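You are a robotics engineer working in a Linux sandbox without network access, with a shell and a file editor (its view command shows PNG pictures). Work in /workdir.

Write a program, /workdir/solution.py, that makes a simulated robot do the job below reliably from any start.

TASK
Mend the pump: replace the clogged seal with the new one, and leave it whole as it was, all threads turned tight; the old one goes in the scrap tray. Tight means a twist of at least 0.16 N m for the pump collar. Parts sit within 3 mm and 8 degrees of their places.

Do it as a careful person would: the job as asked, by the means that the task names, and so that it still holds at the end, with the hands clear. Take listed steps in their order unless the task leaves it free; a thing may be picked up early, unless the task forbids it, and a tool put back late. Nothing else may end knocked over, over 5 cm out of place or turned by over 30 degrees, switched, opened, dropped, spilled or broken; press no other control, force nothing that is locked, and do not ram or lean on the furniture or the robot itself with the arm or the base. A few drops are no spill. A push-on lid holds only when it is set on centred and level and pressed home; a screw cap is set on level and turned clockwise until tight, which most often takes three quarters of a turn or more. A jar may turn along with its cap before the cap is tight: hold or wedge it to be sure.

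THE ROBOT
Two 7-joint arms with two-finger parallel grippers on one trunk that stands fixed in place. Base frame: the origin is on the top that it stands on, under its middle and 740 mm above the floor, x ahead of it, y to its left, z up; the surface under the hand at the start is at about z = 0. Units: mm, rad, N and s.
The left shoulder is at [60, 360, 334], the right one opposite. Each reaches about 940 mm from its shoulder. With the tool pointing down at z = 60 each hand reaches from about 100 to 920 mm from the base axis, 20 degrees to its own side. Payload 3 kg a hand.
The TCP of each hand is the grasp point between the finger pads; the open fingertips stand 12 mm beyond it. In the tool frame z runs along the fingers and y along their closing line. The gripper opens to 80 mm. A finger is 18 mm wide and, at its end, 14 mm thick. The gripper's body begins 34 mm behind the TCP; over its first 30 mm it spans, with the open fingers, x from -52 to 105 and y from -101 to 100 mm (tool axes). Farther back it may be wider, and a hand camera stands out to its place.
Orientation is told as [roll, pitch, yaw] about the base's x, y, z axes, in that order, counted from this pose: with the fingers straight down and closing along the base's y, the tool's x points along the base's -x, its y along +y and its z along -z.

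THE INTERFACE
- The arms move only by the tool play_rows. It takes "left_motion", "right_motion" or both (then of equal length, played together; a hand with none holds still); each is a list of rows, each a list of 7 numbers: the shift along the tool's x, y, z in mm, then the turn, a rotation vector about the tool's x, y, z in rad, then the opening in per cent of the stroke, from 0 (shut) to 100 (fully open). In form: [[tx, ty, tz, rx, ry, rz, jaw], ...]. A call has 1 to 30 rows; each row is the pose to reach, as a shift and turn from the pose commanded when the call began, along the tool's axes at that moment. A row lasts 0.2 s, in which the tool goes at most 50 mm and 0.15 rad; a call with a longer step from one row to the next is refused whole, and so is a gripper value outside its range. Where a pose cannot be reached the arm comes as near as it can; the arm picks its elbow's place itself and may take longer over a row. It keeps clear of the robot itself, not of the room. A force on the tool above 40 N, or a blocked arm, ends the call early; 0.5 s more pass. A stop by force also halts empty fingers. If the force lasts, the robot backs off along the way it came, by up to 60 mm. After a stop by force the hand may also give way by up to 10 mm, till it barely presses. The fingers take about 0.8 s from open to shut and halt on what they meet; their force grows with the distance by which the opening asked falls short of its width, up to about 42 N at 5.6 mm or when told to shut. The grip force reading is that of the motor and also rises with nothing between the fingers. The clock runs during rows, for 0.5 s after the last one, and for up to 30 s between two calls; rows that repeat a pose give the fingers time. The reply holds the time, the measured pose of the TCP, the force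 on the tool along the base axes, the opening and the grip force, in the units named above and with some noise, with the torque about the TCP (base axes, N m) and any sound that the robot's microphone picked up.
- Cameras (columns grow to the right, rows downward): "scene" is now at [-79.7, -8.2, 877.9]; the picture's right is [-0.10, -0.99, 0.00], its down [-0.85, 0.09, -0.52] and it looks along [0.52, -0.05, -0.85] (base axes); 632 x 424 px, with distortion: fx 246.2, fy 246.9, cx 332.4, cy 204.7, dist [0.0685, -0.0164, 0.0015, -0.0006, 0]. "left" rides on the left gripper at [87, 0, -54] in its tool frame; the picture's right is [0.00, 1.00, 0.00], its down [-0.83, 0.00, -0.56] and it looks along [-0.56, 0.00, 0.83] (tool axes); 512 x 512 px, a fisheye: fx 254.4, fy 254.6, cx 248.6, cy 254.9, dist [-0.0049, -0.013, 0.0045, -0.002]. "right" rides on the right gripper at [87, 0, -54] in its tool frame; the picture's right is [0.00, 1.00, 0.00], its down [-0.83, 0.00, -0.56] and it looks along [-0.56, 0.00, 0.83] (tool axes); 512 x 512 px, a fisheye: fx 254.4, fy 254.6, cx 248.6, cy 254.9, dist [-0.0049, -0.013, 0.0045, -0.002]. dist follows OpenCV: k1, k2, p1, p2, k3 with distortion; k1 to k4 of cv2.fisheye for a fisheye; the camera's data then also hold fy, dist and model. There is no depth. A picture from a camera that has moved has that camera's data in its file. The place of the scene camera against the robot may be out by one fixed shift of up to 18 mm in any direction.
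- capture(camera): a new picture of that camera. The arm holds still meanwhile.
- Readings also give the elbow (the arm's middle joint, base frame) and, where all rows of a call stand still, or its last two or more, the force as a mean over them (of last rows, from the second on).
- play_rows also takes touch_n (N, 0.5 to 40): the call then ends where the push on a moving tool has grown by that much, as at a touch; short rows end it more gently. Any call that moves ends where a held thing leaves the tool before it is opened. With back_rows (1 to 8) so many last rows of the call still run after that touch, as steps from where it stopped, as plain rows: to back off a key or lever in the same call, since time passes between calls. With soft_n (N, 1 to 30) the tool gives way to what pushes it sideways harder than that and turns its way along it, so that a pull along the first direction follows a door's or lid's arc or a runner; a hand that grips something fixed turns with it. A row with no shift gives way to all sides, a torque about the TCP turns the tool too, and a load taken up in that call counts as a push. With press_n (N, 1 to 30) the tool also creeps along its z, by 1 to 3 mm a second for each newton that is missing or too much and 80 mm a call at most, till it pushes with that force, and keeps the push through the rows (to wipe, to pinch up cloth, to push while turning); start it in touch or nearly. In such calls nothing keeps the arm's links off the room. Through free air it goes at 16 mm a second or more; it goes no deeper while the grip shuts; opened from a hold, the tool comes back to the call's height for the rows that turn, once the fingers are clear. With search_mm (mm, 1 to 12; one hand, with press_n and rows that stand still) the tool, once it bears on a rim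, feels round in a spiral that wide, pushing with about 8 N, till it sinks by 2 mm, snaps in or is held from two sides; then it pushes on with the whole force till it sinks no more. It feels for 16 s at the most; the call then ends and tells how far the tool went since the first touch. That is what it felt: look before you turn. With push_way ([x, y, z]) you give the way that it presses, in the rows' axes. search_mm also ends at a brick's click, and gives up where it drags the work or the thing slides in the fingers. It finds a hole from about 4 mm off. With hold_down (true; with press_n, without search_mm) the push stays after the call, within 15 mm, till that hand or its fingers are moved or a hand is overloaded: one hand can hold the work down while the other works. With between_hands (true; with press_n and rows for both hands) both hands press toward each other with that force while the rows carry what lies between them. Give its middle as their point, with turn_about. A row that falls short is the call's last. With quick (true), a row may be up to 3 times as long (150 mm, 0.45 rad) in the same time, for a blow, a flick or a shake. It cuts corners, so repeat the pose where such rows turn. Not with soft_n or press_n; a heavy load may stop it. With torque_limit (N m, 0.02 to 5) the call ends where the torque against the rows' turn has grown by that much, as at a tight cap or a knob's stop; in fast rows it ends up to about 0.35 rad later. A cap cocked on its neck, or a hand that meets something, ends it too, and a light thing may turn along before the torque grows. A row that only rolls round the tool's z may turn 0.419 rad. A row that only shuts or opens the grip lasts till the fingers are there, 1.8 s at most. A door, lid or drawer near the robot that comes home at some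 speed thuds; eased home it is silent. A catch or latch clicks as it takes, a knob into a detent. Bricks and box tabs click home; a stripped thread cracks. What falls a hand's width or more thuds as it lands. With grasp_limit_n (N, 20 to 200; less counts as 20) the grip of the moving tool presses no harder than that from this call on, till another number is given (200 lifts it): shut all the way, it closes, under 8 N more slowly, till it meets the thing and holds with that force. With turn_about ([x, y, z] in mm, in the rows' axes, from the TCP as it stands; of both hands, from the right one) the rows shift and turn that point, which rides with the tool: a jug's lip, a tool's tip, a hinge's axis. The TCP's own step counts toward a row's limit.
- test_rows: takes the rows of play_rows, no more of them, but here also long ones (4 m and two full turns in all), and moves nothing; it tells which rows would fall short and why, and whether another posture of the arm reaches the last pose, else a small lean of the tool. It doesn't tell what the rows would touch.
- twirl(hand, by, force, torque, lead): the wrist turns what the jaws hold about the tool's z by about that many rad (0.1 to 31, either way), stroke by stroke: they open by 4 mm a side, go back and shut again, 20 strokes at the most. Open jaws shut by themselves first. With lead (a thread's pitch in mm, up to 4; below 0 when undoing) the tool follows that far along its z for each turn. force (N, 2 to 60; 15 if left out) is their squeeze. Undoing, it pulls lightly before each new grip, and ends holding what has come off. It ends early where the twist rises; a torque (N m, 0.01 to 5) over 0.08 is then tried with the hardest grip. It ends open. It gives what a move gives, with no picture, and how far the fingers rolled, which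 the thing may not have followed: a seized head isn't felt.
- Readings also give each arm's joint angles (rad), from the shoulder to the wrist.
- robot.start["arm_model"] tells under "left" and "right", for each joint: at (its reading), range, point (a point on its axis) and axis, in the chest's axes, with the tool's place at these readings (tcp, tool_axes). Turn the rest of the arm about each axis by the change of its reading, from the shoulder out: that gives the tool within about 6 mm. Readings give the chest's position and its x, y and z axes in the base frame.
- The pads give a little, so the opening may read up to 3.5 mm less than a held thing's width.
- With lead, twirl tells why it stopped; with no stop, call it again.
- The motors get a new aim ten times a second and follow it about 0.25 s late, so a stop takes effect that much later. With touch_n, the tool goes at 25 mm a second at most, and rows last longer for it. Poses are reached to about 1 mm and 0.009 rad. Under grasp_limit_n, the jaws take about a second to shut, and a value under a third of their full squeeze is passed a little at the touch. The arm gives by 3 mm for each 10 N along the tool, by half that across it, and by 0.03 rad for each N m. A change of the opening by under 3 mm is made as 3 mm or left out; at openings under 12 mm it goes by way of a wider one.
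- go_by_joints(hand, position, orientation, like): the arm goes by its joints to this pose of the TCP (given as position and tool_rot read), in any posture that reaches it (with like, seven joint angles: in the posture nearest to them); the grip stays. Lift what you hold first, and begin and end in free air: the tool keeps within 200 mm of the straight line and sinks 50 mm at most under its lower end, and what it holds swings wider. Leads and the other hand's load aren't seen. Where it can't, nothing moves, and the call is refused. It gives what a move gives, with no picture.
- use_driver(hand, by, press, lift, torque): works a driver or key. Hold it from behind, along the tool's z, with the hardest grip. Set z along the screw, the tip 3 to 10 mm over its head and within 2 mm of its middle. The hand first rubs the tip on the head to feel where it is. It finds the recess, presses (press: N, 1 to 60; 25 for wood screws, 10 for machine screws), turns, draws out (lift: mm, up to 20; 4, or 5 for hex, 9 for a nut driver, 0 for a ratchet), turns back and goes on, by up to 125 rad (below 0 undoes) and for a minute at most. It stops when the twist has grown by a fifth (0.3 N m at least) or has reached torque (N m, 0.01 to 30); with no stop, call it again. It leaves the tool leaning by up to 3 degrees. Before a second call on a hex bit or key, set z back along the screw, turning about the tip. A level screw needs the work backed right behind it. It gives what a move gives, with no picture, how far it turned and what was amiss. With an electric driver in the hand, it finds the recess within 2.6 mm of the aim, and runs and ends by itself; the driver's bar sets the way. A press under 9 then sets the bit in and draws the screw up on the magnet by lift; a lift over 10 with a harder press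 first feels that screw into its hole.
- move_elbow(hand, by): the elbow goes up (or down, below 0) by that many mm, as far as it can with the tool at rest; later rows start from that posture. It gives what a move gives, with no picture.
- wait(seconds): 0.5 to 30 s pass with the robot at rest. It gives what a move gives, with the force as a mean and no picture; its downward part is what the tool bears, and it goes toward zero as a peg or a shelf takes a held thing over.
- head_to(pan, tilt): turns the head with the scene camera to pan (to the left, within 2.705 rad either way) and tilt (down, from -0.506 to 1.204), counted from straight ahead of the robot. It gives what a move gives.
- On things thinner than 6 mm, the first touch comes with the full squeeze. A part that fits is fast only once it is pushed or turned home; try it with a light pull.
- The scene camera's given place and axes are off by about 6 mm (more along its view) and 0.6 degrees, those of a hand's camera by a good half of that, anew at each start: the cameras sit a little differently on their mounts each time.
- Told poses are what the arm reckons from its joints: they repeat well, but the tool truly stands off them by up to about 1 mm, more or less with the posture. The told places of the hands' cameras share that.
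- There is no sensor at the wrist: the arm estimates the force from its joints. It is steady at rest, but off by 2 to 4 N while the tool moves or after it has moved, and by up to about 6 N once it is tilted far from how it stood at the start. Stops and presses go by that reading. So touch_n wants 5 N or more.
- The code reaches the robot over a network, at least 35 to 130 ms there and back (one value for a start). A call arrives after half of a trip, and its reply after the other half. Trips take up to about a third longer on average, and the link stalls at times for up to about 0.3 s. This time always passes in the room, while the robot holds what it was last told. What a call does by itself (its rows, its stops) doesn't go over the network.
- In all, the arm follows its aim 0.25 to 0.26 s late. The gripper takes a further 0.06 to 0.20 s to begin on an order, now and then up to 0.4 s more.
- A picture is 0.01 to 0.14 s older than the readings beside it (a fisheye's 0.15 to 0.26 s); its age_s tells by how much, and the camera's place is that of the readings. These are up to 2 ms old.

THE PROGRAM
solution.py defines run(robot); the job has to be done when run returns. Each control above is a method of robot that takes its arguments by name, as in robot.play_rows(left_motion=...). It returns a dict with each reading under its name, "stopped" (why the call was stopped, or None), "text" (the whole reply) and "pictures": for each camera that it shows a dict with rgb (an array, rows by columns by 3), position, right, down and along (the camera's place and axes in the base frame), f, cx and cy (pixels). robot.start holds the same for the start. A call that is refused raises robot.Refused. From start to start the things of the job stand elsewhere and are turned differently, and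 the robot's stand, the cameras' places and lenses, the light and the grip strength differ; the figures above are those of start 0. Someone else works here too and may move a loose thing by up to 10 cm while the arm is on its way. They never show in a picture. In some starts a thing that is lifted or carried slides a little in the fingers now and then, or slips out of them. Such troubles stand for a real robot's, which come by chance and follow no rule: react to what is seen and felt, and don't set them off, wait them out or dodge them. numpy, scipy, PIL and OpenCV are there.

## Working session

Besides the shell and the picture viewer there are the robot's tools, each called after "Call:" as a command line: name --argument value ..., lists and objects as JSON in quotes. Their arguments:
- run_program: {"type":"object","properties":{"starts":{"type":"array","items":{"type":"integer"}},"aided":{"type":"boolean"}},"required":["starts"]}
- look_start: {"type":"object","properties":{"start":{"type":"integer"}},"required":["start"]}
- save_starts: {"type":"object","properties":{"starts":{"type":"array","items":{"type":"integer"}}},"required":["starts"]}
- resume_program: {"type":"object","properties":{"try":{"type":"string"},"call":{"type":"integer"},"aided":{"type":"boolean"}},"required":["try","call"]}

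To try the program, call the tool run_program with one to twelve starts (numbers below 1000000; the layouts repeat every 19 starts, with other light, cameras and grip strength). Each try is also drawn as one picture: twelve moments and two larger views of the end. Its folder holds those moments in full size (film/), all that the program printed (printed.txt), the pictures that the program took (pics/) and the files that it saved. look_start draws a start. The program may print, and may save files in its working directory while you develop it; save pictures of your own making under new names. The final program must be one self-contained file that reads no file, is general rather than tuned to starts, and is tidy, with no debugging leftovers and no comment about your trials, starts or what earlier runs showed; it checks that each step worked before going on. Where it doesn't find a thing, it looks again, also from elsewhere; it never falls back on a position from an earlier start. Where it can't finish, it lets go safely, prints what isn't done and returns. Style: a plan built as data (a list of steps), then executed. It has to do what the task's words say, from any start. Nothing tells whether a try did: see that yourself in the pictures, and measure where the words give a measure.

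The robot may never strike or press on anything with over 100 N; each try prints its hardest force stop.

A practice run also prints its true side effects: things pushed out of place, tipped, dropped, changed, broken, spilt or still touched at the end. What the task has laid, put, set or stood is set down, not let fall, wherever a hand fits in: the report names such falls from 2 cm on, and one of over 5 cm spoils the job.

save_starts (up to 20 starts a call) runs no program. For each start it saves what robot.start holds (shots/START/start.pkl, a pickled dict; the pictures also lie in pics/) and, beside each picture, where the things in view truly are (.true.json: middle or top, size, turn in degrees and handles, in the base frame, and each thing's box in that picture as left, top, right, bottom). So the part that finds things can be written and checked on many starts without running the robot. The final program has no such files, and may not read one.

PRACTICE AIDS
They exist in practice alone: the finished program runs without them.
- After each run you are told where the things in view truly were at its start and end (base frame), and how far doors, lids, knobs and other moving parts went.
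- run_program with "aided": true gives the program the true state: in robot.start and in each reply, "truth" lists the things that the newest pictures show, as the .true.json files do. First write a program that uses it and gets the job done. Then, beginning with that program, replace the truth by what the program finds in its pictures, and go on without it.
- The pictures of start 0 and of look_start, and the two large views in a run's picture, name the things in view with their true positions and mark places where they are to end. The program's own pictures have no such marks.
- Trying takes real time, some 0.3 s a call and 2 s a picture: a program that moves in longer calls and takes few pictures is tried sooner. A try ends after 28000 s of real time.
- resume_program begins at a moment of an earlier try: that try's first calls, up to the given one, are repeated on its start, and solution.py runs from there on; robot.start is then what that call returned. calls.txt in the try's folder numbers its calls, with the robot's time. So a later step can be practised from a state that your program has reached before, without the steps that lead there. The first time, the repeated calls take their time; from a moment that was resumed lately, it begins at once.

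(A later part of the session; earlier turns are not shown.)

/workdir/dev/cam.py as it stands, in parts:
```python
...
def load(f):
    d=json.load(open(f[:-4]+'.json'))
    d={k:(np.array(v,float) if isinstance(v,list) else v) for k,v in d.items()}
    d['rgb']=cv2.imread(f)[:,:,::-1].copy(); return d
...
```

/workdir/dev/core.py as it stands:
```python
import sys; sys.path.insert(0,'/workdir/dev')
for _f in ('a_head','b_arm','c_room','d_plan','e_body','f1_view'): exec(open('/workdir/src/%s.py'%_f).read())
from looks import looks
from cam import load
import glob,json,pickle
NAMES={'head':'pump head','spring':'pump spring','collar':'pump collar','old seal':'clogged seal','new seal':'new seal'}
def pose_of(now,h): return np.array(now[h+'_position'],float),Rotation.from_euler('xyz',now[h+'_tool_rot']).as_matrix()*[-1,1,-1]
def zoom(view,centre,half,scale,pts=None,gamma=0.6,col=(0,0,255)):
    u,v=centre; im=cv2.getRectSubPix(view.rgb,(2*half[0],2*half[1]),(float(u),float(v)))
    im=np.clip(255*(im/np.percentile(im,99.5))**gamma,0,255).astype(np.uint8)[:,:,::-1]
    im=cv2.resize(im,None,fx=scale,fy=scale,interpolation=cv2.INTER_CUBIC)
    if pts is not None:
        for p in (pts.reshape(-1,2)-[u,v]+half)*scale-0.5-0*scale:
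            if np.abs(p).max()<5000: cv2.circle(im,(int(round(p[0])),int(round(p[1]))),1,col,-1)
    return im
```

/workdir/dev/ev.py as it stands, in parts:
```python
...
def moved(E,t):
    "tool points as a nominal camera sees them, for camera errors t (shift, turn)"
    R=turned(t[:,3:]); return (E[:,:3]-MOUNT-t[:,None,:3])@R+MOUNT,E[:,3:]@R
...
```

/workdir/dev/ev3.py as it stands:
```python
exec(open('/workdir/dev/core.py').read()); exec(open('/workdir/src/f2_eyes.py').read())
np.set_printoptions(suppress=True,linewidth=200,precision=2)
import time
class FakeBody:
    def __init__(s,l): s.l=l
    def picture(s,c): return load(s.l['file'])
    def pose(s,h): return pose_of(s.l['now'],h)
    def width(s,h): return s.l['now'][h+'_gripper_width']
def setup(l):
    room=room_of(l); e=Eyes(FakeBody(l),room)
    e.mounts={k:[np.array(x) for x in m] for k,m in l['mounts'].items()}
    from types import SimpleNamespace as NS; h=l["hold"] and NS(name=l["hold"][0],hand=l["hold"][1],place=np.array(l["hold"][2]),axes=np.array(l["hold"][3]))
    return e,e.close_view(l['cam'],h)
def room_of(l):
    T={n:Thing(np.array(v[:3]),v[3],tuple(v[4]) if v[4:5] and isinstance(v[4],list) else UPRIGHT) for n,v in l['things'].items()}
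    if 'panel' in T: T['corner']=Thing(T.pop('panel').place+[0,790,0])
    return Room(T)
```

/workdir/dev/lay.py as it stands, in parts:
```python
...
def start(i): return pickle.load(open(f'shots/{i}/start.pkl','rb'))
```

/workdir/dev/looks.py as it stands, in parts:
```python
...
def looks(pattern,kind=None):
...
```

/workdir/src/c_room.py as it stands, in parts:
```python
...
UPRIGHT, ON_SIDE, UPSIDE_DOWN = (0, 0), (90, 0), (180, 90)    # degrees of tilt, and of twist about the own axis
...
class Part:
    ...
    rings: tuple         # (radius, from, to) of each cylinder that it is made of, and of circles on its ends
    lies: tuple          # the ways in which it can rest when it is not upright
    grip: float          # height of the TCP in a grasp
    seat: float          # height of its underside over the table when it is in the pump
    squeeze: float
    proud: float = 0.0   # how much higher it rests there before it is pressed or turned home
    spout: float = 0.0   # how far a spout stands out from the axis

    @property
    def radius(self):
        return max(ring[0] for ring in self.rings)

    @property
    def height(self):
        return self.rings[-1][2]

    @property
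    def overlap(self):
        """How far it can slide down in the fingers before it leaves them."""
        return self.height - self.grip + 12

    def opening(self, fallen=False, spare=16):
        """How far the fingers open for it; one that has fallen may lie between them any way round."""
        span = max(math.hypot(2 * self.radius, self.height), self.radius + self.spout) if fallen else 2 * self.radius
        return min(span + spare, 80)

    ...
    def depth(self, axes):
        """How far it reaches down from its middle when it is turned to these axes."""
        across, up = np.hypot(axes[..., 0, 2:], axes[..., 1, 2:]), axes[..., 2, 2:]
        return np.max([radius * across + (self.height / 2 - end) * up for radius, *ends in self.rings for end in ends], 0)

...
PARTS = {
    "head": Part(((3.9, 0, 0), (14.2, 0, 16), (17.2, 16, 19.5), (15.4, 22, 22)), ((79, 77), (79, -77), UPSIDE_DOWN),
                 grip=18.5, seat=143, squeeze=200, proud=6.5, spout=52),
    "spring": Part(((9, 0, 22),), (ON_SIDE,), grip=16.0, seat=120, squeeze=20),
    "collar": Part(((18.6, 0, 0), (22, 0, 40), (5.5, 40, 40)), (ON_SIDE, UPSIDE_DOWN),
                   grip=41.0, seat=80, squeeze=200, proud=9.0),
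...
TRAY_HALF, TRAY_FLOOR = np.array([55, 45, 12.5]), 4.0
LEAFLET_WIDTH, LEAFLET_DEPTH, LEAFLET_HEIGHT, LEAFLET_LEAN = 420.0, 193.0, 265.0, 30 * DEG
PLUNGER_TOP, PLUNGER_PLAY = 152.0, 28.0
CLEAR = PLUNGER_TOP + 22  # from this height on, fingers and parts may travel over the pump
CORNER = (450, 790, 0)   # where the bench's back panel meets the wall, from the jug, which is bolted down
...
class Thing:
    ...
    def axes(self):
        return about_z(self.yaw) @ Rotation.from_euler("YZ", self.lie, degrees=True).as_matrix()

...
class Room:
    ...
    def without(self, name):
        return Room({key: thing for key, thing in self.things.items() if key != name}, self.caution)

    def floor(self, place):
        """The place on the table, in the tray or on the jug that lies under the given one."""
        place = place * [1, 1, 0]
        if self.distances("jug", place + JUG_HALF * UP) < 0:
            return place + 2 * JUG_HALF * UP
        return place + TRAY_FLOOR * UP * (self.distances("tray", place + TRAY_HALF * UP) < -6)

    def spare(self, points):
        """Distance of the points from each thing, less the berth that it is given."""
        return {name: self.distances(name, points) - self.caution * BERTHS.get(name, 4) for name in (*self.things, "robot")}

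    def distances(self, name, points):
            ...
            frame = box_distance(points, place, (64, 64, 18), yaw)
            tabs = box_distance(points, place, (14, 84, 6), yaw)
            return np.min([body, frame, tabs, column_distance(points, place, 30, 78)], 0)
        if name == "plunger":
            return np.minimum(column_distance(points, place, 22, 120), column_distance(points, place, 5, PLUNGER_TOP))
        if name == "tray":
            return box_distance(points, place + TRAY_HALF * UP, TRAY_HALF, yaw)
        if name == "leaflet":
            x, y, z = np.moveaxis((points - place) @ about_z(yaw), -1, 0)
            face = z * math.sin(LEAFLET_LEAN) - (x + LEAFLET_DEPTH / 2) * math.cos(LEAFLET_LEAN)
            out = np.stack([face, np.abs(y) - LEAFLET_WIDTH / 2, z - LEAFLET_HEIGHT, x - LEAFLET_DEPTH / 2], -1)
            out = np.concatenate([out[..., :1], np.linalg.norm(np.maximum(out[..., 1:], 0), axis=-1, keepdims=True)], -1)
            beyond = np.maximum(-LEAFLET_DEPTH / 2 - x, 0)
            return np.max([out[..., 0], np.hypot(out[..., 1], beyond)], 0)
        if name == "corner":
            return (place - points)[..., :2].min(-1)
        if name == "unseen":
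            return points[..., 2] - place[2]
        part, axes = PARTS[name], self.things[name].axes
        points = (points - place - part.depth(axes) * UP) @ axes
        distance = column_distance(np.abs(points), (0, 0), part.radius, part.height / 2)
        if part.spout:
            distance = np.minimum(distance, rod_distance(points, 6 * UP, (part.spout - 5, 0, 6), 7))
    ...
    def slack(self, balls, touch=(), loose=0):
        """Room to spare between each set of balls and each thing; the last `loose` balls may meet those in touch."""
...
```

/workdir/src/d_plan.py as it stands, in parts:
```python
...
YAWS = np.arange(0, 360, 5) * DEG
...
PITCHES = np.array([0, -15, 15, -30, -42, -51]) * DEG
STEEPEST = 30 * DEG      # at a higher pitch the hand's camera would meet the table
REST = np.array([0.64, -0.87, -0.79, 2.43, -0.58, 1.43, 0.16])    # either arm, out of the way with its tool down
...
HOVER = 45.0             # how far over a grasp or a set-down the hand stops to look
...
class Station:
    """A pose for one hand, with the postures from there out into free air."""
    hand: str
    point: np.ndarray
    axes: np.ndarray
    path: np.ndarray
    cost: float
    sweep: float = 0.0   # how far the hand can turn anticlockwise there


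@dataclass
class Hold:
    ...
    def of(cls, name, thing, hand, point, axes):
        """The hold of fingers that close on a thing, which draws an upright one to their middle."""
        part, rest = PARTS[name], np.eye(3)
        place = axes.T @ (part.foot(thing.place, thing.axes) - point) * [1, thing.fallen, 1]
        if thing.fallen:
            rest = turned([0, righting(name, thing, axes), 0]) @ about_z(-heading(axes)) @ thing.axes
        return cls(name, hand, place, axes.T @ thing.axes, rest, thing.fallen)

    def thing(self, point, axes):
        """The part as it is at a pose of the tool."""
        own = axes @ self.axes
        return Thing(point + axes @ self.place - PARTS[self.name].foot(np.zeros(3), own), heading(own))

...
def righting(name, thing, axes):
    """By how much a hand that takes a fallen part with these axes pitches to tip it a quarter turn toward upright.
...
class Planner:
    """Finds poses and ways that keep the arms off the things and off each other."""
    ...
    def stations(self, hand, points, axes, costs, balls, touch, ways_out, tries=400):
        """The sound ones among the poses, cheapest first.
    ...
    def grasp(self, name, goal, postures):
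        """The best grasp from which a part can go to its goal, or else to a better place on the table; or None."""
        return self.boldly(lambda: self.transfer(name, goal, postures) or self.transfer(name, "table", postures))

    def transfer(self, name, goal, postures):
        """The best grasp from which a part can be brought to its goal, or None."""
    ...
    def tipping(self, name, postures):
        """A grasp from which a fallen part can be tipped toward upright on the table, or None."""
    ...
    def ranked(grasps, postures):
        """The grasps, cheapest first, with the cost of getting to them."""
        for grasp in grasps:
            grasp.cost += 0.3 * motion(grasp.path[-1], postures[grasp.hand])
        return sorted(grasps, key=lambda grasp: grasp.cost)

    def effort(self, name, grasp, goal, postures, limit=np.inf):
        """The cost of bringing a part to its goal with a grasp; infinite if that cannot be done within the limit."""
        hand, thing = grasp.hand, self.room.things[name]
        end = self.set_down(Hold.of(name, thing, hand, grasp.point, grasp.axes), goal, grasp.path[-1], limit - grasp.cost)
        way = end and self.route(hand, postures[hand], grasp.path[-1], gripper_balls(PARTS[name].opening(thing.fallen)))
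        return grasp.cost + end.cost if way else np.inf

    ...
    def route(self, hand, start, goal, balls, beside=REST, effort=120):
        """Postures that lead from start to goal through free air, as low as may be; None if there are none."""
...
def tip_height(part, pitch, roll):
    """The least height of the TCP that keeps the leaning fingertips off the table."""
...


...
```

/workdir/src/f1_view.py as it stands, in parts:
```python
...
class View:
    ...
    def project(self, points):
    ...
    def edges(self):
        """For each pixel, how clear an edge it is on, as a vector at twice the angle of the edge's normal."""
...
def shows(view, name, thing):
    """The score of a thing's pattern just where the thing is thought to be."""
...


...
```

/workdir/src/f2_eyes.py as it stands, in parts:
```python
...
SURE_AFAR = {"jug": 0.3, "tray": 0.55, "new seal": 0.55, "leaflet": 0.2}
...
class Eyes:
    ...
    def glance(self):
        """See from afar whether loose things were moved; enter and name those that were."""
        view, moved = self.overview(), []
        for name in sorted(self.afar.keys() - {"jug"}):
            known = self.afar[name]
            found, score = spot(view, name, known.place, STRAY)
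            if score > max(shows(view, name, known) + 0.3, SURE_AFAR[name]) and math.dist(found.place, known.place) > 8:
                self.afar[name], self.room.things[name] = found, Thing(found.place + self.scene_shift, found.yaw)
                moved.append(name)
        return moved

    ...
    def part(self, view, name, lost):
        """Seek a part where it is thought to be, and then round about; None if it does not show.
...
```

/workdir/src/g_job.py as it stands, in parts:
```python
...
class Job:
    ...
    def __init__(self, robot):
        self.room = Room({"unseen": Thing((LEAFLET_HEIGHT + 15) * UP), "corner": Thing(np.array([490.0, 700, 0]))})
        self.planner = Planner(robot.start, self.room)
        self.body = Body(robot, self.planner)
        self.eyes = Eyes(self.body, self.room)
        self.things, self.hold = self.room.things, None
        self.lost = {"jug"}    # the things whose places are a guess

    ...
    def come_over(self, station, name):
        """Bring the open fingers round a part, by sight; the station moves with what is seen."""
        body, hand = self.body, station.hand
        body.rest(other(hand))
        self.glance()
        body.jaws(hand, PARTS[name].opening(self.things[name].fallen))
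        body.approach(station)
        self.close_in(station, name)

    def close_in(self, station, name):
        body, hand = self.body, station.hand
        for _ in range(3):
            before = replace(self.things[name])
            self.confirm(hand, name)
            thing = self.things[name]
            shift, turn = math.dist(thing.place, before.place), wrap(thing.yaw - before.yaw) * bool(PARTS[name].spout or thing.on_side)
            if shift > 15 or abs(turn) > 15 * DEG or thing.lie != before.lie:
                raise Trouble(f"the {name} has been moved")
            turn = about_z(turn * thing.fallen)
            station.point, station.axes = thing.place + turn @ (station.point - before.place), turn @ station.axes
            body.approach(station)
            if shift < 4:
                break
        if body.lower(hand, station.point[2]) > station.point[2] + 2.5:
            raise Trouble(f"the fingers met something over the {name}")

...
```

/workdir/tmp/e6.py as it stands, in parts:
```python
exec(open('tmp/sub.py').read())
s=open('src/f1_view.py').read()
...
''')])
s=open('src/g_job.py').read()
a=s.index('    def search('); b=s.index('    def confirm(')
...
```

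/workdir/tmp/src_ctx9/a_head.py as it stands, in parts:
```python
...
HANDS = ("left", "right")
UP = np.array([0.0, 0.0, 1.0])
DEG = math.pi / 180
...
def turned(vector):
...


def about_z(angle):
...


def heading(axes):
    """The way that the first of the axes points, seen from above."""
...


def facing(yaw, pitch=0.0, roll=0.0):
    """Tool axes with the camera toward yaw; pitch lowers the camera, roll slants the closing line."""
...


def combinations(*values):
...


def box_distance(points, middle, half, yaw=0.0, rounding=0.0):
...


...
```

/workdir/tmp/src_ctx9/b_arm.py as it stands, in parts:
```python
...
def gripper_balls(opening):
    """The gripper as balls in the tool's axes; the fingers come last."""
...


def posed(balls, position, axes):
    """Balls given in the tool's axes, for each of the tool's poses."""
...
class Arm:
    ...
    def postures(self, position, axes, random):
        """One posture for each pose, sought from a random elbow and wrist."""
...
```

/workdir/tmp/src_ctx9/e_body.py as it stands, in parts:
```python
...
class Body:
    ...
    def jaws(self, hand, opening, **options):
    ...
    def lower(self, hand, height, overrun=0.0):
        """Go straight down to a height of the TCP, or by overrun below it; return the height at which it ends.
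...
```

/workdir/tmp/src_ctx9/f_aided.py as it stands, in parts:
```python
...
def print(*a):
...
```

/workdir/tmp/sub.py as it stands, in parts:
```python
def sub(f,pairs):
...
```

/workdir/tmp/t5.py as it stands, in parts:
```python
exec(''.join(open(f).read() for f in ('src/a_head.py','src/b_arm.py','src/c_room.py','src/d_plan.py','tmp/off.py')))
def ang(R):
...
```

```bash
cd /workdir; cut -c1-220 runs/038_start376/log.txt | grep -v "glance.*[0-9]$" | awk '($1>=500)' ; echo;  cut -c1-220 runs/038_start373/log.txt | awk '($1>=315 && $1<=360)'
```

```text
 500    lower right to 167.2: +0.0 [2.7, 1.5, 0.6]
 510    | play_rows heard: snap
 511    pressed True [169.9 101.7 143.2]
 515    see #43 right head True [169.7 100.1   0. ] shift [-0.5 -0.5  0. ] err [-0.3  0.1  0. ] yaw 185.7 [0.55] 
 515 press the head on: done
 516   station right [169.7 100.1 222. ] [-150.    0.    0.]
 523    see #45 right jug True [171.2 100.3   0. ] shift [1.4 0.2 0. ] err [1.2 0.3 0. ] yaw 185.9 [0.52] 
 542   station left [213.1 137.8  84.5] [-160.  -45.   45.]
 548   station right [171.2 100.3 161.5] [-134.    0.    0.]
 556    see #47 right head True [171.1  99.9   0. ] shift [-0.1 -0.4  0. ] err [ 1.1 -0.1  0. ] yaw 185.6 [0.59] 
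 562    lower right to 161.5: +0.2 [3.1, 2.1, -0.8]
 563    width 32.6
 570    lower left to 81.5: +9.2 [0.1, 1.6, 3.2]
 581    | play_rows heard: pop
 581    tug ('right', 'left', 22) True [171.4  99.4 186.1]
 585 check the spout: the spout did not point as before
 592   station right [171.   99.9 161.7] [-140.    0.    0.]
 595    see #49 right jug True [170.8  99.7   0. ] shift [-0.3 -0.1  0. ] err [ 0.8 -0.3  0. ]  [0.75] held err [18.5  0.5  2.5] yaw -0.6 TILT 4
 599    lower right to 168.2: -0.7 [3.0, 3.5, -1.6]
 608    | play_rows heard: snap
 610    pressed True [172.  100.1 142.5]
 613    see #50 right head True [171.1  99.9   0. ] shift [0.3 0.2 0. ] err [ 1.1 -0.1  0. ] yaw 180.4 [0.59] 
 613 check the spout: done
 621 take the hands clear: done
 621 The pump is mended.

 316    glance leaflet 0.15 new seal 1.00 tray 0.06
 317   station left [  66.8 -136.3   20. ] [130. -15.   0.]
 322    see #25 left new seal True [  18.7 -195.9    0. ] shift [-48.  -59.5   0. ] err [-0.3 -2.9  0. ]  [0.0, 0.89, 0.0, 0.0] 
 322 fit the new seal: the new seal has been moved
 338    glance leaflet 0.64 new seal 1.00 tray 0.91 ('MOVED', 'new seal', array([  24.1, -195.3,    0. ]), 'err [ 5.1 -2.3  0. ]')
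 338 fit the new seal: the new seal has been moved
 345    glance leaflet 0.66 new seal 1.00 tray 0.91
 346   station right [  24.1 -195.3   20. ] [-45. -42.   0.]
 357    see #28 right new seal True [  18.3 -192.8    0. ] shift [-5.8  2.5  0. ] err [-0.7  0.2  0. ]  [0.97] 
 360    see #29 right new seal True [  18.2 -193.1    0. ] shift [-0.1 -0.3  0. ] err [-0.8 -0.1  0. ]  [0.98] 
```

```bash
cd /workdir; export OMP_NUM_THREADS=1; cat > tmp/k4.py <<'E'
exec(open('/workdir/dev/ev3.py').read())
L=[l for l in looks('038_start370')]
print(len(L),[ (i,l['cam']) for i,l in enumerate(L) if i in (15,16,52,53,58,65)], L[53]['things']['leaflet'])
ims=[]
for i in (15,16,53,58,65,66):
    l=L[i]; e,v=setup(l); lf=e.room.things['leaflet']
    box=np.array([[-96.5,-210,0],[96.5,-210,0],[96.5,-210,265],[56.5,-210,265]])
    pts=np.vstack([np.linspace(a,b,15) for a,b in zip(box,np.roll(box,1,0))])@about_z(lf.yaw).T+lf.place
    ims.append(zoom(v,(256,256),(200,200),1,v.project(pts)))
cv2.imwrite('tmp/v.png',np.vstack([np.hstack(ims[:3]),np.hstack(ims[3:])]))
E
python3 tmp/k4.py
```

```text
97 [(15, 'right'), (16, 'right'), (52, 'scene'), (53, 'right'), (58, 'left'), (65, 'left')] [382.89452529502654, 139.74067364776556, 0.0, 0.11929165682293884, [0, 0]]
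```

View /workdir/tmp/v.png

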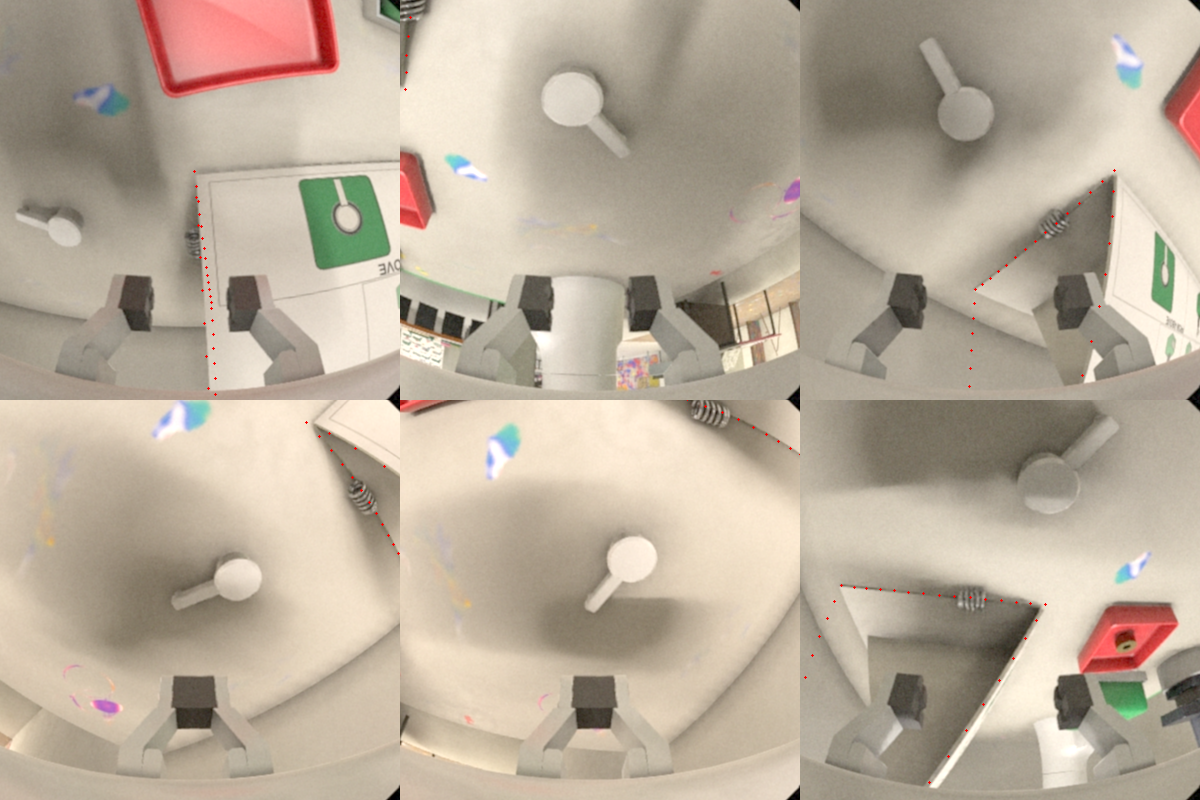

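```bash
cd /workdir; export OMP_NUM_THREADS=1; python3 - <<'E'
exec(open('tmp/sub.py').read())
s=open('src/c_room.py').read()
a=s.index('''            x, y, z = np.moveaxis((points - place) @ about_z(yaw), -1, 0)
            face''')
b=s.index('''        if name == "corner":''')
s=s[:a]+'''            points = (points - place) @ about_z(yaw) + [LEAFLET_DEPTH / 2, 0, 0]
            board = box_distance(points @ turned([0, LEAFLET_LEAN, 0]), (3, 0, LEAFLET_LENGTH / 2), (3, LEAFLET_WIDTH / 2, LEAFLET_LENGTH / 2))
            foot = box_distance(points, (LEAFLET_DEPTH / 2, 0, 0), (LEAFLET_DEPTH / 2, LEAFLET_WIDTH / 2, 0))
            return np.minimum(board, foot + 12)    # the flat foot needs hardly any berth
'''+s[b:]
s=s.replace('LEAFLET_WIDTH, LEAFLET_DEPTH, LEAFLET_HEIGHT, LEAFLET_LEAN = 420.0, 193.0, 265.0, 30 * DEG','LEAFLET_WIDTH, LEAFLET_DEPTH, LEAFLET_LENGTH, LEAFLET_LEAN = 420.0, 193.0, 306.0, 30 * DEG')
s=s.replace('CLEAR = PLUNGER_TOP + 22 ','TALLEST = 280.0          # nothing on the table reaches higher\nCLEAR = PLUNGER_TOP + 22 ')
open('src/c_room.py','w').write(s)
sub('src/g_job.py',[('Thing((LEAFLET_HEIGHT + 15) * UP)','Thing(TALLEST * UP)'),
('''        if body.lower(hand, station.point[2]) > station.point[2] + 2.5:
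''','''        if body.lower(hand, station.point[2]) > station.point[2] + (5 if thing.fallen else 2.5):
''')])
sub('src/f2_eyes.py',[
('''            if score > max(shows(view, name, known) + 0.3, SURE_AFAR[name]) and math.dist(found.place, known.place) > 8:
                self.afar[name], self.room.things[name] = found, Thing(found.place + self.scene_shift, found.yaw)
                moved.append(name)
''','''            if score > max(shows(view, name, known) + 0.3, SURE_AFAR[name]):
                self.afar[name], place = found, found.place + self.scene_shift
                if math.dist(place, self.room.things[name].place) > 10:
                    self.room.things[name] = Thing(place, found.yaw)
                    moved.append(name)
''')])
E
grep -n LEAFLET_HEIGHT src/*.py
cat > tmp/k5.py <<'E'
import sys
exec(open('/workdir/dev/ev3.py').read())
S=pickle.load(open('shots/0/start.pkl','rb'))
L=json.load(open('runs/038_start370/looks.json'))
old=Planner.boldly
def boldly(self,plan):
    def p():
        r=plan(); self.used=self.room.caution; return r
    return old(self,p)
Planner.boldly=boldly
for i in (55,68,70):
    room=room_of(L[i]); P=Planner(S,room); t=time.time(); sp=room.things['spring']
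    g=P.grasp('spring','pump',{h:REST for h in HANDS})
    print(sp, g and (g.hand,g.point,(Rotation.from_matrix(g.axes*[1,-1,-1]).as_euler('yxz')[[2,0,1]]/DEG).round(),g.cost,righting('spring',sp,g.axes)),P.used,time.time()-t)
E
python3 tmp/k5.py
```

```text
Thing(place=array([379.26, -81.29,   0.  ]), yaw=0.08726646259971647, lie=(90, 0)) None 0.35 0.8217742443084717
Thing(place=array([381.31, -82.78,   0.  ]), yaw=0.17453292519943295, lie=(90, 0)) None 0.35 0.9721055030822754
Thing(place=array([378.23, -82.66,   0.  ]), yaw=0.08726646259971647, lie=(90, 0)) None 0.35 0.8623287677764893
```

```bash
cd /workdir; export OMP_NUM_THREADS=1; cat > tmp/k6.py <<'E'
import sys
exec(open('/workdir/dev/ev3.py').read())
S=pickle.load(open('shots/0/start.pkl','rb'))
L=json.load(open('runs/038_start370/looks.json'))
room=room_of(L[55]); P=Planner(S,room); sp=room.things['spring']; room.caution=0.35
print(list(room.things)); b=gripper_balls(44)
for pitch in (0,15,30,-15,-30,-42,-51):
  row=[]
  for yaw in range(0,360,15):
    ax=facing(yaw*DEG,pitch*DEG)[None]; pt=sp.place[None]+15*UP
    s=[room.slack(posed(b,pt+h*UP,ax),('spring','table'),6)[0].min() for h in (0,45)]
    if s[0]>-12:
        q,ok=P.arms['right'].postures(np.repeat(pt,30,0),np.repeat(ax,30,0),P.random)
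        sl=P.slack('right',q[ok],b,('spring','table')).min(1).max() if ok.any() else np.nan
        row.append('%d:%.0f/%.0f/%.0f'%(yaw,*s,sl))
  print(pitch,*row)
E
python3 tmp/k6.py
```

```text
['corner', 'jug', 'leaflet', 'tray', 'plunger', 'head', 'spring', 'old seal', 'new seal', 'collar']
0
15
30 315:-11/-17/-11 330:-11/-16/-11
-15 135:-11/-22/-16 150:-7/-26/-23
-30 135:-11/-3/-11 150:-11/-5/-11 165:-10/-8/-10 180:-9/-12/-9 195:-8/-25/-10
-42 135:-11/5/-11 150:-11/2/-11 165:-10/-2/-24 180:-10/-6/-30 195:-9/-14/-36 210:-11/-29/-46
-51 195:-12/-11/-51 210:-12/-26/-37
```

```bash
cd /workdir; export OMP_NUM_THREADS=1; cat >> tmp/k6.py <<'E'
print(room.things['head'],room.things['leaflet'])
names=list(room.things)+['robot','table']
for pitch,yaw in ((30,270),(30,285),(30,315),(-42,135),(-42,120),(-42,90),(-30,150),(15,270),(15,285)):
    ax=facing(yaw*DEG,pitch*DEG)[None]; pt=sp.place[None]+15*UP; B=posed(b,pt,ax)
    s=room.slack(B,('spring','table'),6)[0]; d=room.spare(B[0,:,:3])['leaflet']-B[0,:,3]
    print(pitch,yaw,{n:round(x) for n,x in zip(names,s) if x<5},[(b[i].round().tolist(),round(d[i])) for i in np.argsort(d)[:4]])
E
python3 tmp/k6.py | tail -10
```

```text
Thing(place=array([ 361.05, -193.93,    0.  ]), yaw=-1.9304416459478662, lie=(0, 0)) Thing(place=array([382.89, 139.74,   0.  ]), yaw=0.11929165682293884, lie=(0, 0))
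30 270 {'leaflet': -14, 'head': -18, 'table': 3} [([-37.0, 6.0, -57.0, 16.0], -14), ([-37.0, 6.0, -70.0, 16.0], -10), ([-37.0, -6.0, -70.0, 16.0], -6), ([-37.0, -6.0, -57.0, 16.0], -5)]
30 285 {'leaflet': -14, 'table': 3} [([-37.0, 6.0, -57.0, 16.0], -14), ([-37.0, 6.0, -70.0, 16.0], -9), ([-37.0, -6.0, -70.0, 16.0], -7), ([-37.0, -6.0, -57.0, 16.0], -6)]
30 315 {'leaflet': -11, 'table': 3} [([-37.0, 6.0, -57.0, 16.0], -11), ([-37.0, -6.0, -57.0, 16.0], -9), ([-37.0, -6.0, -70.0, 16.0], -9), ([-37.0, 6.0, -70.0, 16.0], -6)]
-42 135 {'leaflet': -11, 'head': 5} [([68.0, 0.0, -72.0, 13.0], -11), ([88.0, 0.0, -62.0, 20.0], -10), ([97.0, 0.0, -67.0, 20.0], -4), ([48.0, 0.0, -76.0, 12.0], 5)]
-42 120 {'leaflet': -15} [([88.0, 0.0, -62.0, 20.0], -15), ([68.0, 0.0, -72.0, 13.0], -12), ([97.0, 0.0, -67.0, 20.0], -9), ([48.0, 0.0, -76.0, 12.0], 6)]
-42 90 {'leaflet': -26} [([88.0, 0.0, -62.0, 20.0], -26), ([97.0, 0.0, -67.0, 20.0], -21), ([68.0, 0.0, -72.0, 13.0], -12), ([0.0, -33.0, -10.0, 11.0], 0)]
-30 150 {'leaflet': -11} [([48.0, 0.0, -76.0, 12.0], -11), ([68.0, 0.0, -72.0, 13.0], -5), ([88.0, 0.0, -62.0, 20.0], 4), ([0.0, 29.0, 3.0, 9.0], 10)]
15 270 {'leaflet': -19} [([-37.0, 6.0, -70.0, 16.0], -19), ([-11.0, 28.0, -53.0, 20.0], -17), ([-37.0, 6.0, -57.0, 16.0], -13), ([-37.0, -6.0, -70.0, 16.0], -9)]
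15 285 {'leaflet': -23} [([-37.0, 6.0, -70.0, 16.0], -23), ([-37.0, 6.0, -57.0, 16.0], -17), ([-37.0, -6.0, -70.0, 16.0], -13), ([-11.0, 28.0, -53.0, 20.0], -10)]
```

```bash
cd /workdir; export OMP_NUM_THREADS=1; sed -n '/    def grasps/,/    def set_down/p;/    def grasp(/,/    def strokes/p' src/d_plan.py; cat > tmp/k7.py <<'E'
# fallen parts that have rolled against something
import sys
exec(open('/workdir/dev/ev3.py').read())
S=pickle.load(open('shots/0/start.pkl','rb')); rng=np.random.default_rng(int(sys.argv[1]))
runs=sorted(glob.glob('runs/037*'))+sorted(glob.glob('runs/038*'))
old=Planner.boldly
def boldly(self,plan):
    def p():
        r=plan(); self.used=self.room.caution; return r
    return old(self,p)
Planner.boldly=boldly
def cases():
    for run,name,p,lie in (('035_start344','spring',(214,129),UPRIGHT),('035_start345','old seal',(224,59),UPRIGHT),('035_start346','spring',(105,274),ON_SIDE),('035_start348','collar',(67,22),ON_SIDE),
        ('035_start351','spring',(262,206),ON_SIDE),('035_start354','spring',(93,278),ON_SIDE),('035_start355','spring',(241,229),ON_SIDE),('038_start370','spring',(380,-80),ON_SIDE))*(sys.argv[1]=='1'):
        room=room_of(json.load(open('runs/%s/looks.json'%run))[-2]); room.things[name]=Thing(room.floor(np.r_[p,0.]),0.1 if run[-3:] in('370',) else 1.5,lie); yield run,room,name
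    for k in range(int(sys.argv[2])):
        d=runs[rng.integers(len(runs))]; L=json.load(open(d+'/looks.json')); name=rng.choice(['spring','spring','spring','new seal'])
        ls=[l for l in L if name in l['things'] and l['things'][name][2]<2 and 'plunger' in l['things'] and not l['hold']]; l=ls[rng.integers(len(ls))]
        room=room_of(l); part=PARTS[name]; r=room.without(name)
        def free(p): return min(r.distances(t,p+part.radius*UP)-7*(t=='leaflet')*(r.distances(t,p)<12.1 and False) for t in [*r.things,'robot'])>part.radius and r.distances('leaflet',p)>13
        while True:
            s=rng.random()**2; p=(s*room.things[name].place+(1-s)*room.things['jug'].place+np.r_[rng.normal(0,50,2),0])*[1,1,0]
            if free(p): break
        a=rng.uniform(0,6.28); step=np.array([math.cos(a),math.sin(a),0])
        for _ in range(int(rng.exponential(90))):
            if not free(p+step) or p[0]<-40: break
            p=p+step
        room.things[name]=Thing(p,a+1.57+rng.normal(0,.4),part.lies[rng.integers(len(part.lies))]); yield d,room,name
for d,room,name in cases():
    P=Planner(S,room); t0=time.time(); th=room.things[name]; r=room.without(name)
    near=min([*r.things,'robot'],key=lambda t:r.distances(t,th.place+10*UP))
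    g=P.grasp(name,'pump',{h:REST for h in HANDS})
    print(d[-3:],name,th.lie,th.place.round(),'near',near,'%.0f'%r.distances(near,th.place+10*UP),'NONE' if not g else '%s %s off %s caution %.2f'%(g.hand,(Rotation.from_matrix(g.axes*[1,-1,-1]).as_euler('yxz')[[2,0,1]]/DEG).round(),((g.point-th.place)@about_z(heading(g.axes))).round(),P.used),'%.0fs'%(time.time()-t0),flush=True)
E
(timeout 500 python3 tmp/k7.py 1 50 > tmp/k7a.txt 2>&1 & timeout 500 python3 tmp/k7.py 2 58 > tmp/k7b.txt 2>&1; wait); head -8 tmp/k7a.txt; cat tmp/k7a.txt tmp/k7b.txt | wc -l; cat tmp/k7[ab].txt | grep -c NONE;  tail -n +9 tmp/k7a.txt | cat - tmp/k7b.txt | grep "NONE\|Error"
```

```text
    def grasps(self, hand, name, pitch, roll=0.0):
        """Stations at which the hand can take a part."""
        part, thing = PARTS[name], self.room.things[name]
        yaws = (YAWS[::18] if thing.fallen else SPOUT_YAWS) if part.spout else YAWS[::1 + thing.on_side]
        axes, askew = facing(thing.yaw + yaws, pitch, roll), thing.on_side * np.abs(np.sin(2 * yaws))
        points = thing.place + max(part.grip, tip_height(part, pitch, roll)) * UP
        if thing.fallen:
            points = thing.place + np.maximum(part.depth(thing.axes), tip_height(part, pitch, roll)) * UP
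            ahead, across = unit(axes[:, :, 0] * [1, 1, 0]), axes[:, :, 1] * [1, 1, 0]
            points = points + max(part.spout - part.radius, 0) / 2 * (across @ thing.axes[:, :1]) * across
            topward = max(17 - (part.height / 2 if thing.on_side else part.radius), 3.5)    # for the tips to clear the table later
            points = points - topward * np.sign([[righting(name, thing, tool)] for tool in axes]) * ahead
        touch = PUMP if thing.site == "pump" else (name, "table", thing.site)
        rise = max(HOVER, CLEAR - thing.place[2]) if thing.site == "pump" else HOVER
        return self.stations(hand, points, axes, tilt_cost(pitch, roll) + 100 * askew, gripper_balls(part.opening(thing.fallen)),
                             touch, [(rise, 0)])

    def set_down(self, hold, goal, posture, limit=np.inf):
    def grasp(self, name, goal, postures):
        """The best grasp from which a part can go to its goal, or else to a better place on the table; or None."""
        return self.boldly(lambda: self.transfer(name, goal, postures) or self.transfer(name, "table", postures))

    def transfer(self, name, goal, postures):
        """The best grasp from which a part can be brought to its goal, or None."""
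        part, thing = PARTS[name], self.room.things[name]
        if thing.fallen and goal == "pump":
            return self.tipping(name, postures)
        leans = [(pitch, 0.0) for pitch in PITCHES]
        if goal == "table":
            leans += [(pitch, roll * DEG) for roll in (10, -10, 16, -16) for pitch in PITCHES[:4]]
        best, least = None, np.inf
        for pitch, roll in leans[:1] if name == "collar" and goal == "pump" else leans:
            for hand in HANDS if least > tilt_cost(pitch, roll) + 20 else ():
                for grasp in self.ranked(self.grasps(hand, name, pitch, roll), postures)[:4 if part.spout or thing.fallen else 1]:
                    cost = self.effort(name, grasp, goal, postures, least)
                    if cost < least:
                        best, least = grasp, cost
        return best

    def tipping(self, name, postures):
        """A grasp from which a fallen part can be tipped toward upright on the table, or None."""
        for pitches in ((PITCHES.min(), STEEPEST), PITCHES[:-1]):
            grasps = [grasp for pitch in pitches for hand in HANDS for grasp in self.grasps(hand, name, pitch)
                      if righting(name, self.room.things[name], grasp.axes)]
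            for grasp in self.ranked(grasps, postures)[:6]:
                if self.effort(name, grasp, "table", postures) < np.inf:
                    return grasp
        return None

    @staticmethod
    def ranked(grasps, postures):
        """The grasps, cheapest first, with the cost of getting to them."""
        for grasp in grasps:
            grasp.cost += 0.3 * motion(grasp.path[-1], postures[grasp.hand])
        return sorted(grasps, key=lambda grasp: grasp.cost)

    def effort(self, name, grasp, goal, postures, limit=np.inf):
        """The cost of bringing a part to its goal with a grasp; infinite if that cannot be done within the limit."""
        hand, thing = grasp.hand, self.room.things[name]
        end = self.set_down(Hold.of(name, thing, hand, grasp.point, grasp.axes), goal, grasp.path[-1], limit - grasp.cost)
        way = end and self.route(hand, postures[hand], grasp.path[-1], gripper_balls(PARTS[name].opening(thing.fallen)))
        return grasp.cost + end.cost if way else np.inf

    def strokes(self, hand):
344 spring (0, 0) [214. 129.  72.] near jug 10 right [-129.    0.    0.] off [ 0.  0. 16.] caution 1.00 0s
345 old seal (0, 0) [224.  59.   0.] near jug 23 left [156.   0. -16.] off [ 0.  0. 22.] caution 0.35 3s
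346 spring (90, 0) [105. 274.   0.] near robot -8 NONE 0s
348 collar (90, 0) [67. 22.  0.] near robot 20 right [-164.  -51.    0.] off [ 0.  0. 22.] caution 0.35 5s
351 spring (90, 0) [262. 206.   0.] near leaflet 20 right [-174.   15.    0.] off [ 0.  0. 15.] caution 0.70 26s
354 spring (90, 0) [ 93. 278.   0.] near robot -11 NONE 0s
355 spring (90, 0) [241. 229.   0.] near jug 17 right [-164.  -15.   16.] off [ 0.  0. 23.] caution 1.00 4s
370 spring (90, 0) [380. -80.   0.] near leaflet 25 NONE 1s
89
17
377 spring (90, 0) [152. 281.   0.] near robot 17 NONE 0s
362 spring (90, 0) [243.  35.   0.] near jug 10 NONE 0s
370 new seal (50, 0) [ 32. 252.   0.] near robot 13 NONE 0s
378 new seal (90, 0) [113.  13.   0.] near jug 12 NONE 0s
373 spring (90, 0) [120. 256.   0.] near robot 9 NONE 0s
361 spring (90, 0) [46. 57.  0.] near jug 9 NONE 0s
360 new seal (180, 90) [94. 61.  0.] near jug 30 NONE 1s
360 spring (90, 0) [293. 136.   0.] near collar 9 NONE 0s
365 spring (90, 0) [115.  76.   0.] near jug 11 NONE 0s
378 spring (90, 0) [100. 217.   0.] near jug 35 NONE 0s
373 spring (90, 0) [218. 121.   0.] near jug 10 NONE 0s
375 new seal (180, 90) [99. -5.  0.] near jug 22 NONE 1s
359 spring (90, 0) [-1. 64.  0.] near robot 13 NONE 0s
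378 spring (90, 0) [ 86. 173.   0.] near jug 9 NONE 0s
```

```bash
cd /workdir; export OMP_NUM_THREADS=1; cp src/d_plan.py tmp/d_plan_norake.py; cp src/g_job.py tmp/g_job_norake.py; python3 - <<'E'
exec(open('tmp/sub.py').read())
sub('src/d_plan.py',[
('''    def set_down(self, hold, goal''','''    def rakes(self, hand, name, pitch):
        """Stations from which wide open fingers draw a part in from one side, or take it with their edges."""
        part, thing = PARTS[name], self.room.things[name]
        far = max(80 - part.opening(thing.fallen, spare=8), 0) / 2
        yaws, ahead, aside = combinations(YAWS[::2], (-8, 0, 8), (-far, -far / 2, 0, far / 2, far))
        offsets = (about_z(yaws) @ np.column_stack([ahead, aside, 0 * yaws])[..., None])[..., 0]
        points = thing.place + offsets + np.maximum(part.depth(thing.axes), tip_height(part, pitch, 0)) * UP
        costs = 2 * np.abs(ahead) + np.abs(aside) + 30 * thing.on_side * np.abs(np.sin(2 * (yaws - thing.yaw)))
        return self.stations(hand, points, facing(yaws, pitch), costs, gripper_balls(80), (name, "table", thing.site), [(HOVER, 0)])

    def set_down(self, hold, goal'''),
('''        return self.boldly(lambda: self.transfer(name, goal, postures) or self.transfer(name, "table", postures))
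''','''        return self.boldly(lambda: self.transfer(name, goal, postures) or self.transfer(name, "table", postures)
                           or self.raking(name, postures))

    def raking(self, name, postures):
        grasps = [grasp for pitch in (*PITCHES, STEEPEST) for hand in HANDS for grasp in self.rakes(hand, name, pitch)]
        return next((grasp for grasp in self.ranked(grasps, postures)[:6] if self.effort(name, grasp, "table", postures) < np.inf), None)
''')])
E
(timeout 550 python3 tmp/k7.py 1 45 > tmp/k7c.txt 2>&1 & timeout 550 python3 tmp/k7.py 2 45 > tmp/k7d.txt 2>&1; wait); cat tmp/k7[cd].txt | wc -l;  cat tmp/k7[cd].txt | grep -c NONE; cat tmp/k7[ab].txt | grep NONE | cut -d' ' -f1-7 | while read l; do cat tmp/k7[cd].txt | grep -F "$l" | head -1; done
```

```text
91
11
346 spring (90, 0) [105. 274.   0.] near robot -8 NONE 1s
354 spring (90, 0) [ 93. 278.   0.] near robot -11 NONE 1s
370 spring (90, 0) [380. -80.   0.] near leaflet 25 right [120. -42.   0.] off [-0. 22. 16.] caution 0.35 3s
377 spring (90, 0) [152. 281.   0.] near robot 17 NONE 1s
362 spring (90, 0) [243.  35.   0.] near jug 10 NONE 1s
370 new seal (50, 0) [ 32. 252.   0.] near robot 13 right [-80.  30.   0.] off [  8. -21.  16.] caution 0.35 3s
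378 new seal (90, 0) [113.  13.   0.] near jug 12 NONE 2s
373 spring (90, 0) [120. 256.   0.] near robot 9 right [-80.  30.   0.] off [-0. 11. 16.] caution 0.35 2s
361 spring (90, 0) [46. 57.  0.] near jug 9 NONE 2s
360 new seal (180, 90) [94. 61.  0.] near jug 30 NONE 2s
360 spring (90, 0) [293. 136.   0.] near collar 9 left [170. -15.   0.] off [-0. 22. 15.] caution 1.00 2s
365 spring (90, 0) [115.  76.   0.] near jug 11 NONE 1s
378 spring (90, 0) [100. 217.   0.] near jug 35 NONE 1s
373 spring (90, 0) [218. 121.   0.] near jug 10 NONE 2s
375 new seal (180, 90) [99. -5.  0.] near jug 22 left [120. -51.   0.] off [-8. -0. 16.] caution 0.70 2s
359 spring (90, 0) [-1. 64.  0.] near robot 13 right [-70. -51.   0.] off [ -8. -22.  16.] caution 0.35 9s
378 spring (90, 0) [ 86. 173.   0.] near jug 9 NONE 1s
```

```bash
cd /workdir; export OMP_NUM_THREADS=1; python3 - <<'E'
exec(open('tmp/sub.py').read())
sub('src/d_plan.py',[
('''    sweep: float = 0.0   # how far the hand can turn anticlockwise there
''','''    sweep: float = 0.0   # how far the hand can turn anticlockwise there
    wide: bool = False   # whether the fingers come fully open
'''),
('''        """The hold of fingers that close on a thing, which draws an upright one to their middle."""
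        part, rest = PARTS[name], np.eye(3)
        place = axes.T @ (part.foot(thing.place, thing.axes) - point) * [1, thing.fallen, 1]
        if thing.fallen:
            rest = turned([0, righting(name, thing, axes), 0]) @ about_z(-heading(axes)) @ thing.axes
''','''        """The hold of fingers that close on a thing, which draws it to their middle."""
        part, rest = PARTS[name], np.eye(3)
        place = axes.T @ (part.foot(thing.place, thing.axes) - point) * [1, 0, 1]
        if thing.fallen:
            place[1] = -axes[:, 1] @ thing.axes @ [part.lopsided, 0, part.height / 2]
            rest = turned([0, righting(name, thing, axes), 0]) @ about_z(-heading(axes)) @ thing.axes
'''),
('max(part.spout - part.radius, 0) / 2 * (across','part.lopsided * (across'),
('''    def rakes(self, hand, name, pitch):
        """Stations from which wide open fingers draw a part in from one side, or take it with their edges."""
''','''    def rakes(self, hand, name, pitch):
        """Stations for a part in a tight spot: wide open fingers draw it in from one side, or take it with their edges."""
'''),
('''        return self.stations(hand, points, facing(yaws, pitch), costs, gripper_balls(80), (name, "table", thing.site), [(HOVER, 0)])
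''','''        found = self.stations(hand, points, facing(yaws, pitch), costs, gripper_balls(80), (name, "table", thing.site), [(HOVER, 0)])
        return [replace(station, wide=True) for station in found]
'''),
('''        return self.boldly(lambda: self.transfer(name, goal, postures) or self.transfer(name, "table", postures)
                           or self.raking(name, postures))

    def raking(self, name, postures):
        grasps = [grasp for pitch in (*PITCHES, STEEPEST) for hand in HANDS for grasp in self.rakes(hand, name, pitch)]
        return next((grasp for grasp in self.ranked(grasps, postures)[:6] if self.effort(name, grasp, "table", postures) < np.inf), None)
''','''        found = self.boldly(lambda: self.transfer(name, goal, postures) or self.transfer(name, "table", postures))
        if not found and self.room.things[name].site != "pump":
            found = self.boldly(lambda: self.first(name, self.rakes, (*PITCHES, STEEPEST), postures))
        return found
'''),
('''            return self.tipping(name, postures)
''','''            return self.first(name, self.tips, (PITCHES.min(), STEEPEST), postures) or self.first(name, self.tips, PITCHES[:-1], postures)
'''),
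('''        if goal == "table":
            leans +=''','''        if goal == "table" and not thing.fallen:
            leans +='''),
('''    def tipping(self, name, postures):
        """A grasp from which a fallen part can be tipped toward upright on the table, or None."""
        for pitches in ((PITCHES.min(), STEEPEST), PITCHES[:-1]):
            grasps = [grasp for pitch in pitches for hand in HANDS for grasp in self.grasps(hand, name, pitch)
                      if righting(name, self.room.things[name], grasp.axes)]
            for grasp in self.ranked(grasps, postures)[:6]:
                if self.effort(name, grasp, "table", postures) < np.inf:
                    return grasp
        return None
''','''    def first(self, name, kind, pitches, postures):
        """The first grasp of a kind from which a part can be set down elsewhere on the table, or None."""
        grasps = self.ranked([grasp for pitch in pitches for hand in HANDS for grasp in kind(hand, name, pitch)], postures)
        return next((grasp for grasp in grasps[:6] if self.effort(name, grasp, "table", postures) < np.inf), None)
'''),
('''    def rakes(self, hand''','''    def tips(self, hand, name, pitch):
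        """Stations from which a fallen part can be tipped toward upright."""
        return [grasp for grasp in self.grasps(hand, name, pitch) if righting(name, self.room.things[name], grasp.axes)]

    def rakes(self, hand'''),
('''        way = end and self.route(hand, postures[hand], grasp.path[-1], gripper_balls(PARTS[name].opening(thing.fallen)))
''','''        opening = 80 if grasp.wide else PARTS[name].opening(thing.fallen)
        way = end and self.route(hand, postures[hand], grasp.path[-1], gripper_balls(opening))
'''),
])
sub('src/c_room.py',[
('''    @property
    def overlap(self):''','''    @property
    def lopsided(self):
        """How far from the axis the middle of its length is, with the spout."""
        return max(self.spout - self.radius, 0) / 2

    @property
    def overlap(self):''')])
sub('src/g_job.py',[
('''        body.jaws(hand, PARTS[name].opening(self.things[name].fallen))
''','''        body.jaws(hand, 80 if station.wide else PARTS[name].opening(self.things[name].fallen))
'''),
('turn = about_z(turn * thing.fallen)','turn = about_z(turn * (thing.fallen and not station.wide))'),
])
E
./mk.sh src/z_dev.py; python3 tmp/k5.py; grep -n "held thing left" -B3 -A3 runs/038_start370/calls.txt | head -20; head -5 runs/038_start370/calls.txt
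```

```text
2021 solution.py
Thing(place=array([379.26, -81.29,   0.  ]), yaw=0.08726646259971647, lie=(90, 0)) ('right', array([358.79, -88.74,  16.44]), array([110., -42.,  -0.]), np.float64(67.47426773366172), np.float64(0.0)) 0.35 2.9462108612060547
Thing(place=array([381.31, -82.78,   0.  ]), yaw=0.17453292519943295, lie=(90, 0)) ('right', array([362.44, -93.67,  16.44]), array([120., -42.,   0.]), np.float64(69.93071837374164), np.float64(0.0)) 0.35 2.8677680492401123
Thing(place=array([378.23, -82.66,   0.  ]), yaw=0.08726646259971647, lie=(90, 0)) ('right', array([361.54, -96.67,  16.44]), array([130., -42.,   0.]), np.float64(80.37450212041286), np.float64(0.0)) 0.7 2.0444068908691406
1 1.0 s play_rows
2 2.3 s play_rows
3 4.0 s go_by_joints
4 5.6 s go_by_joints
5 7.5 s go_by_joints
```

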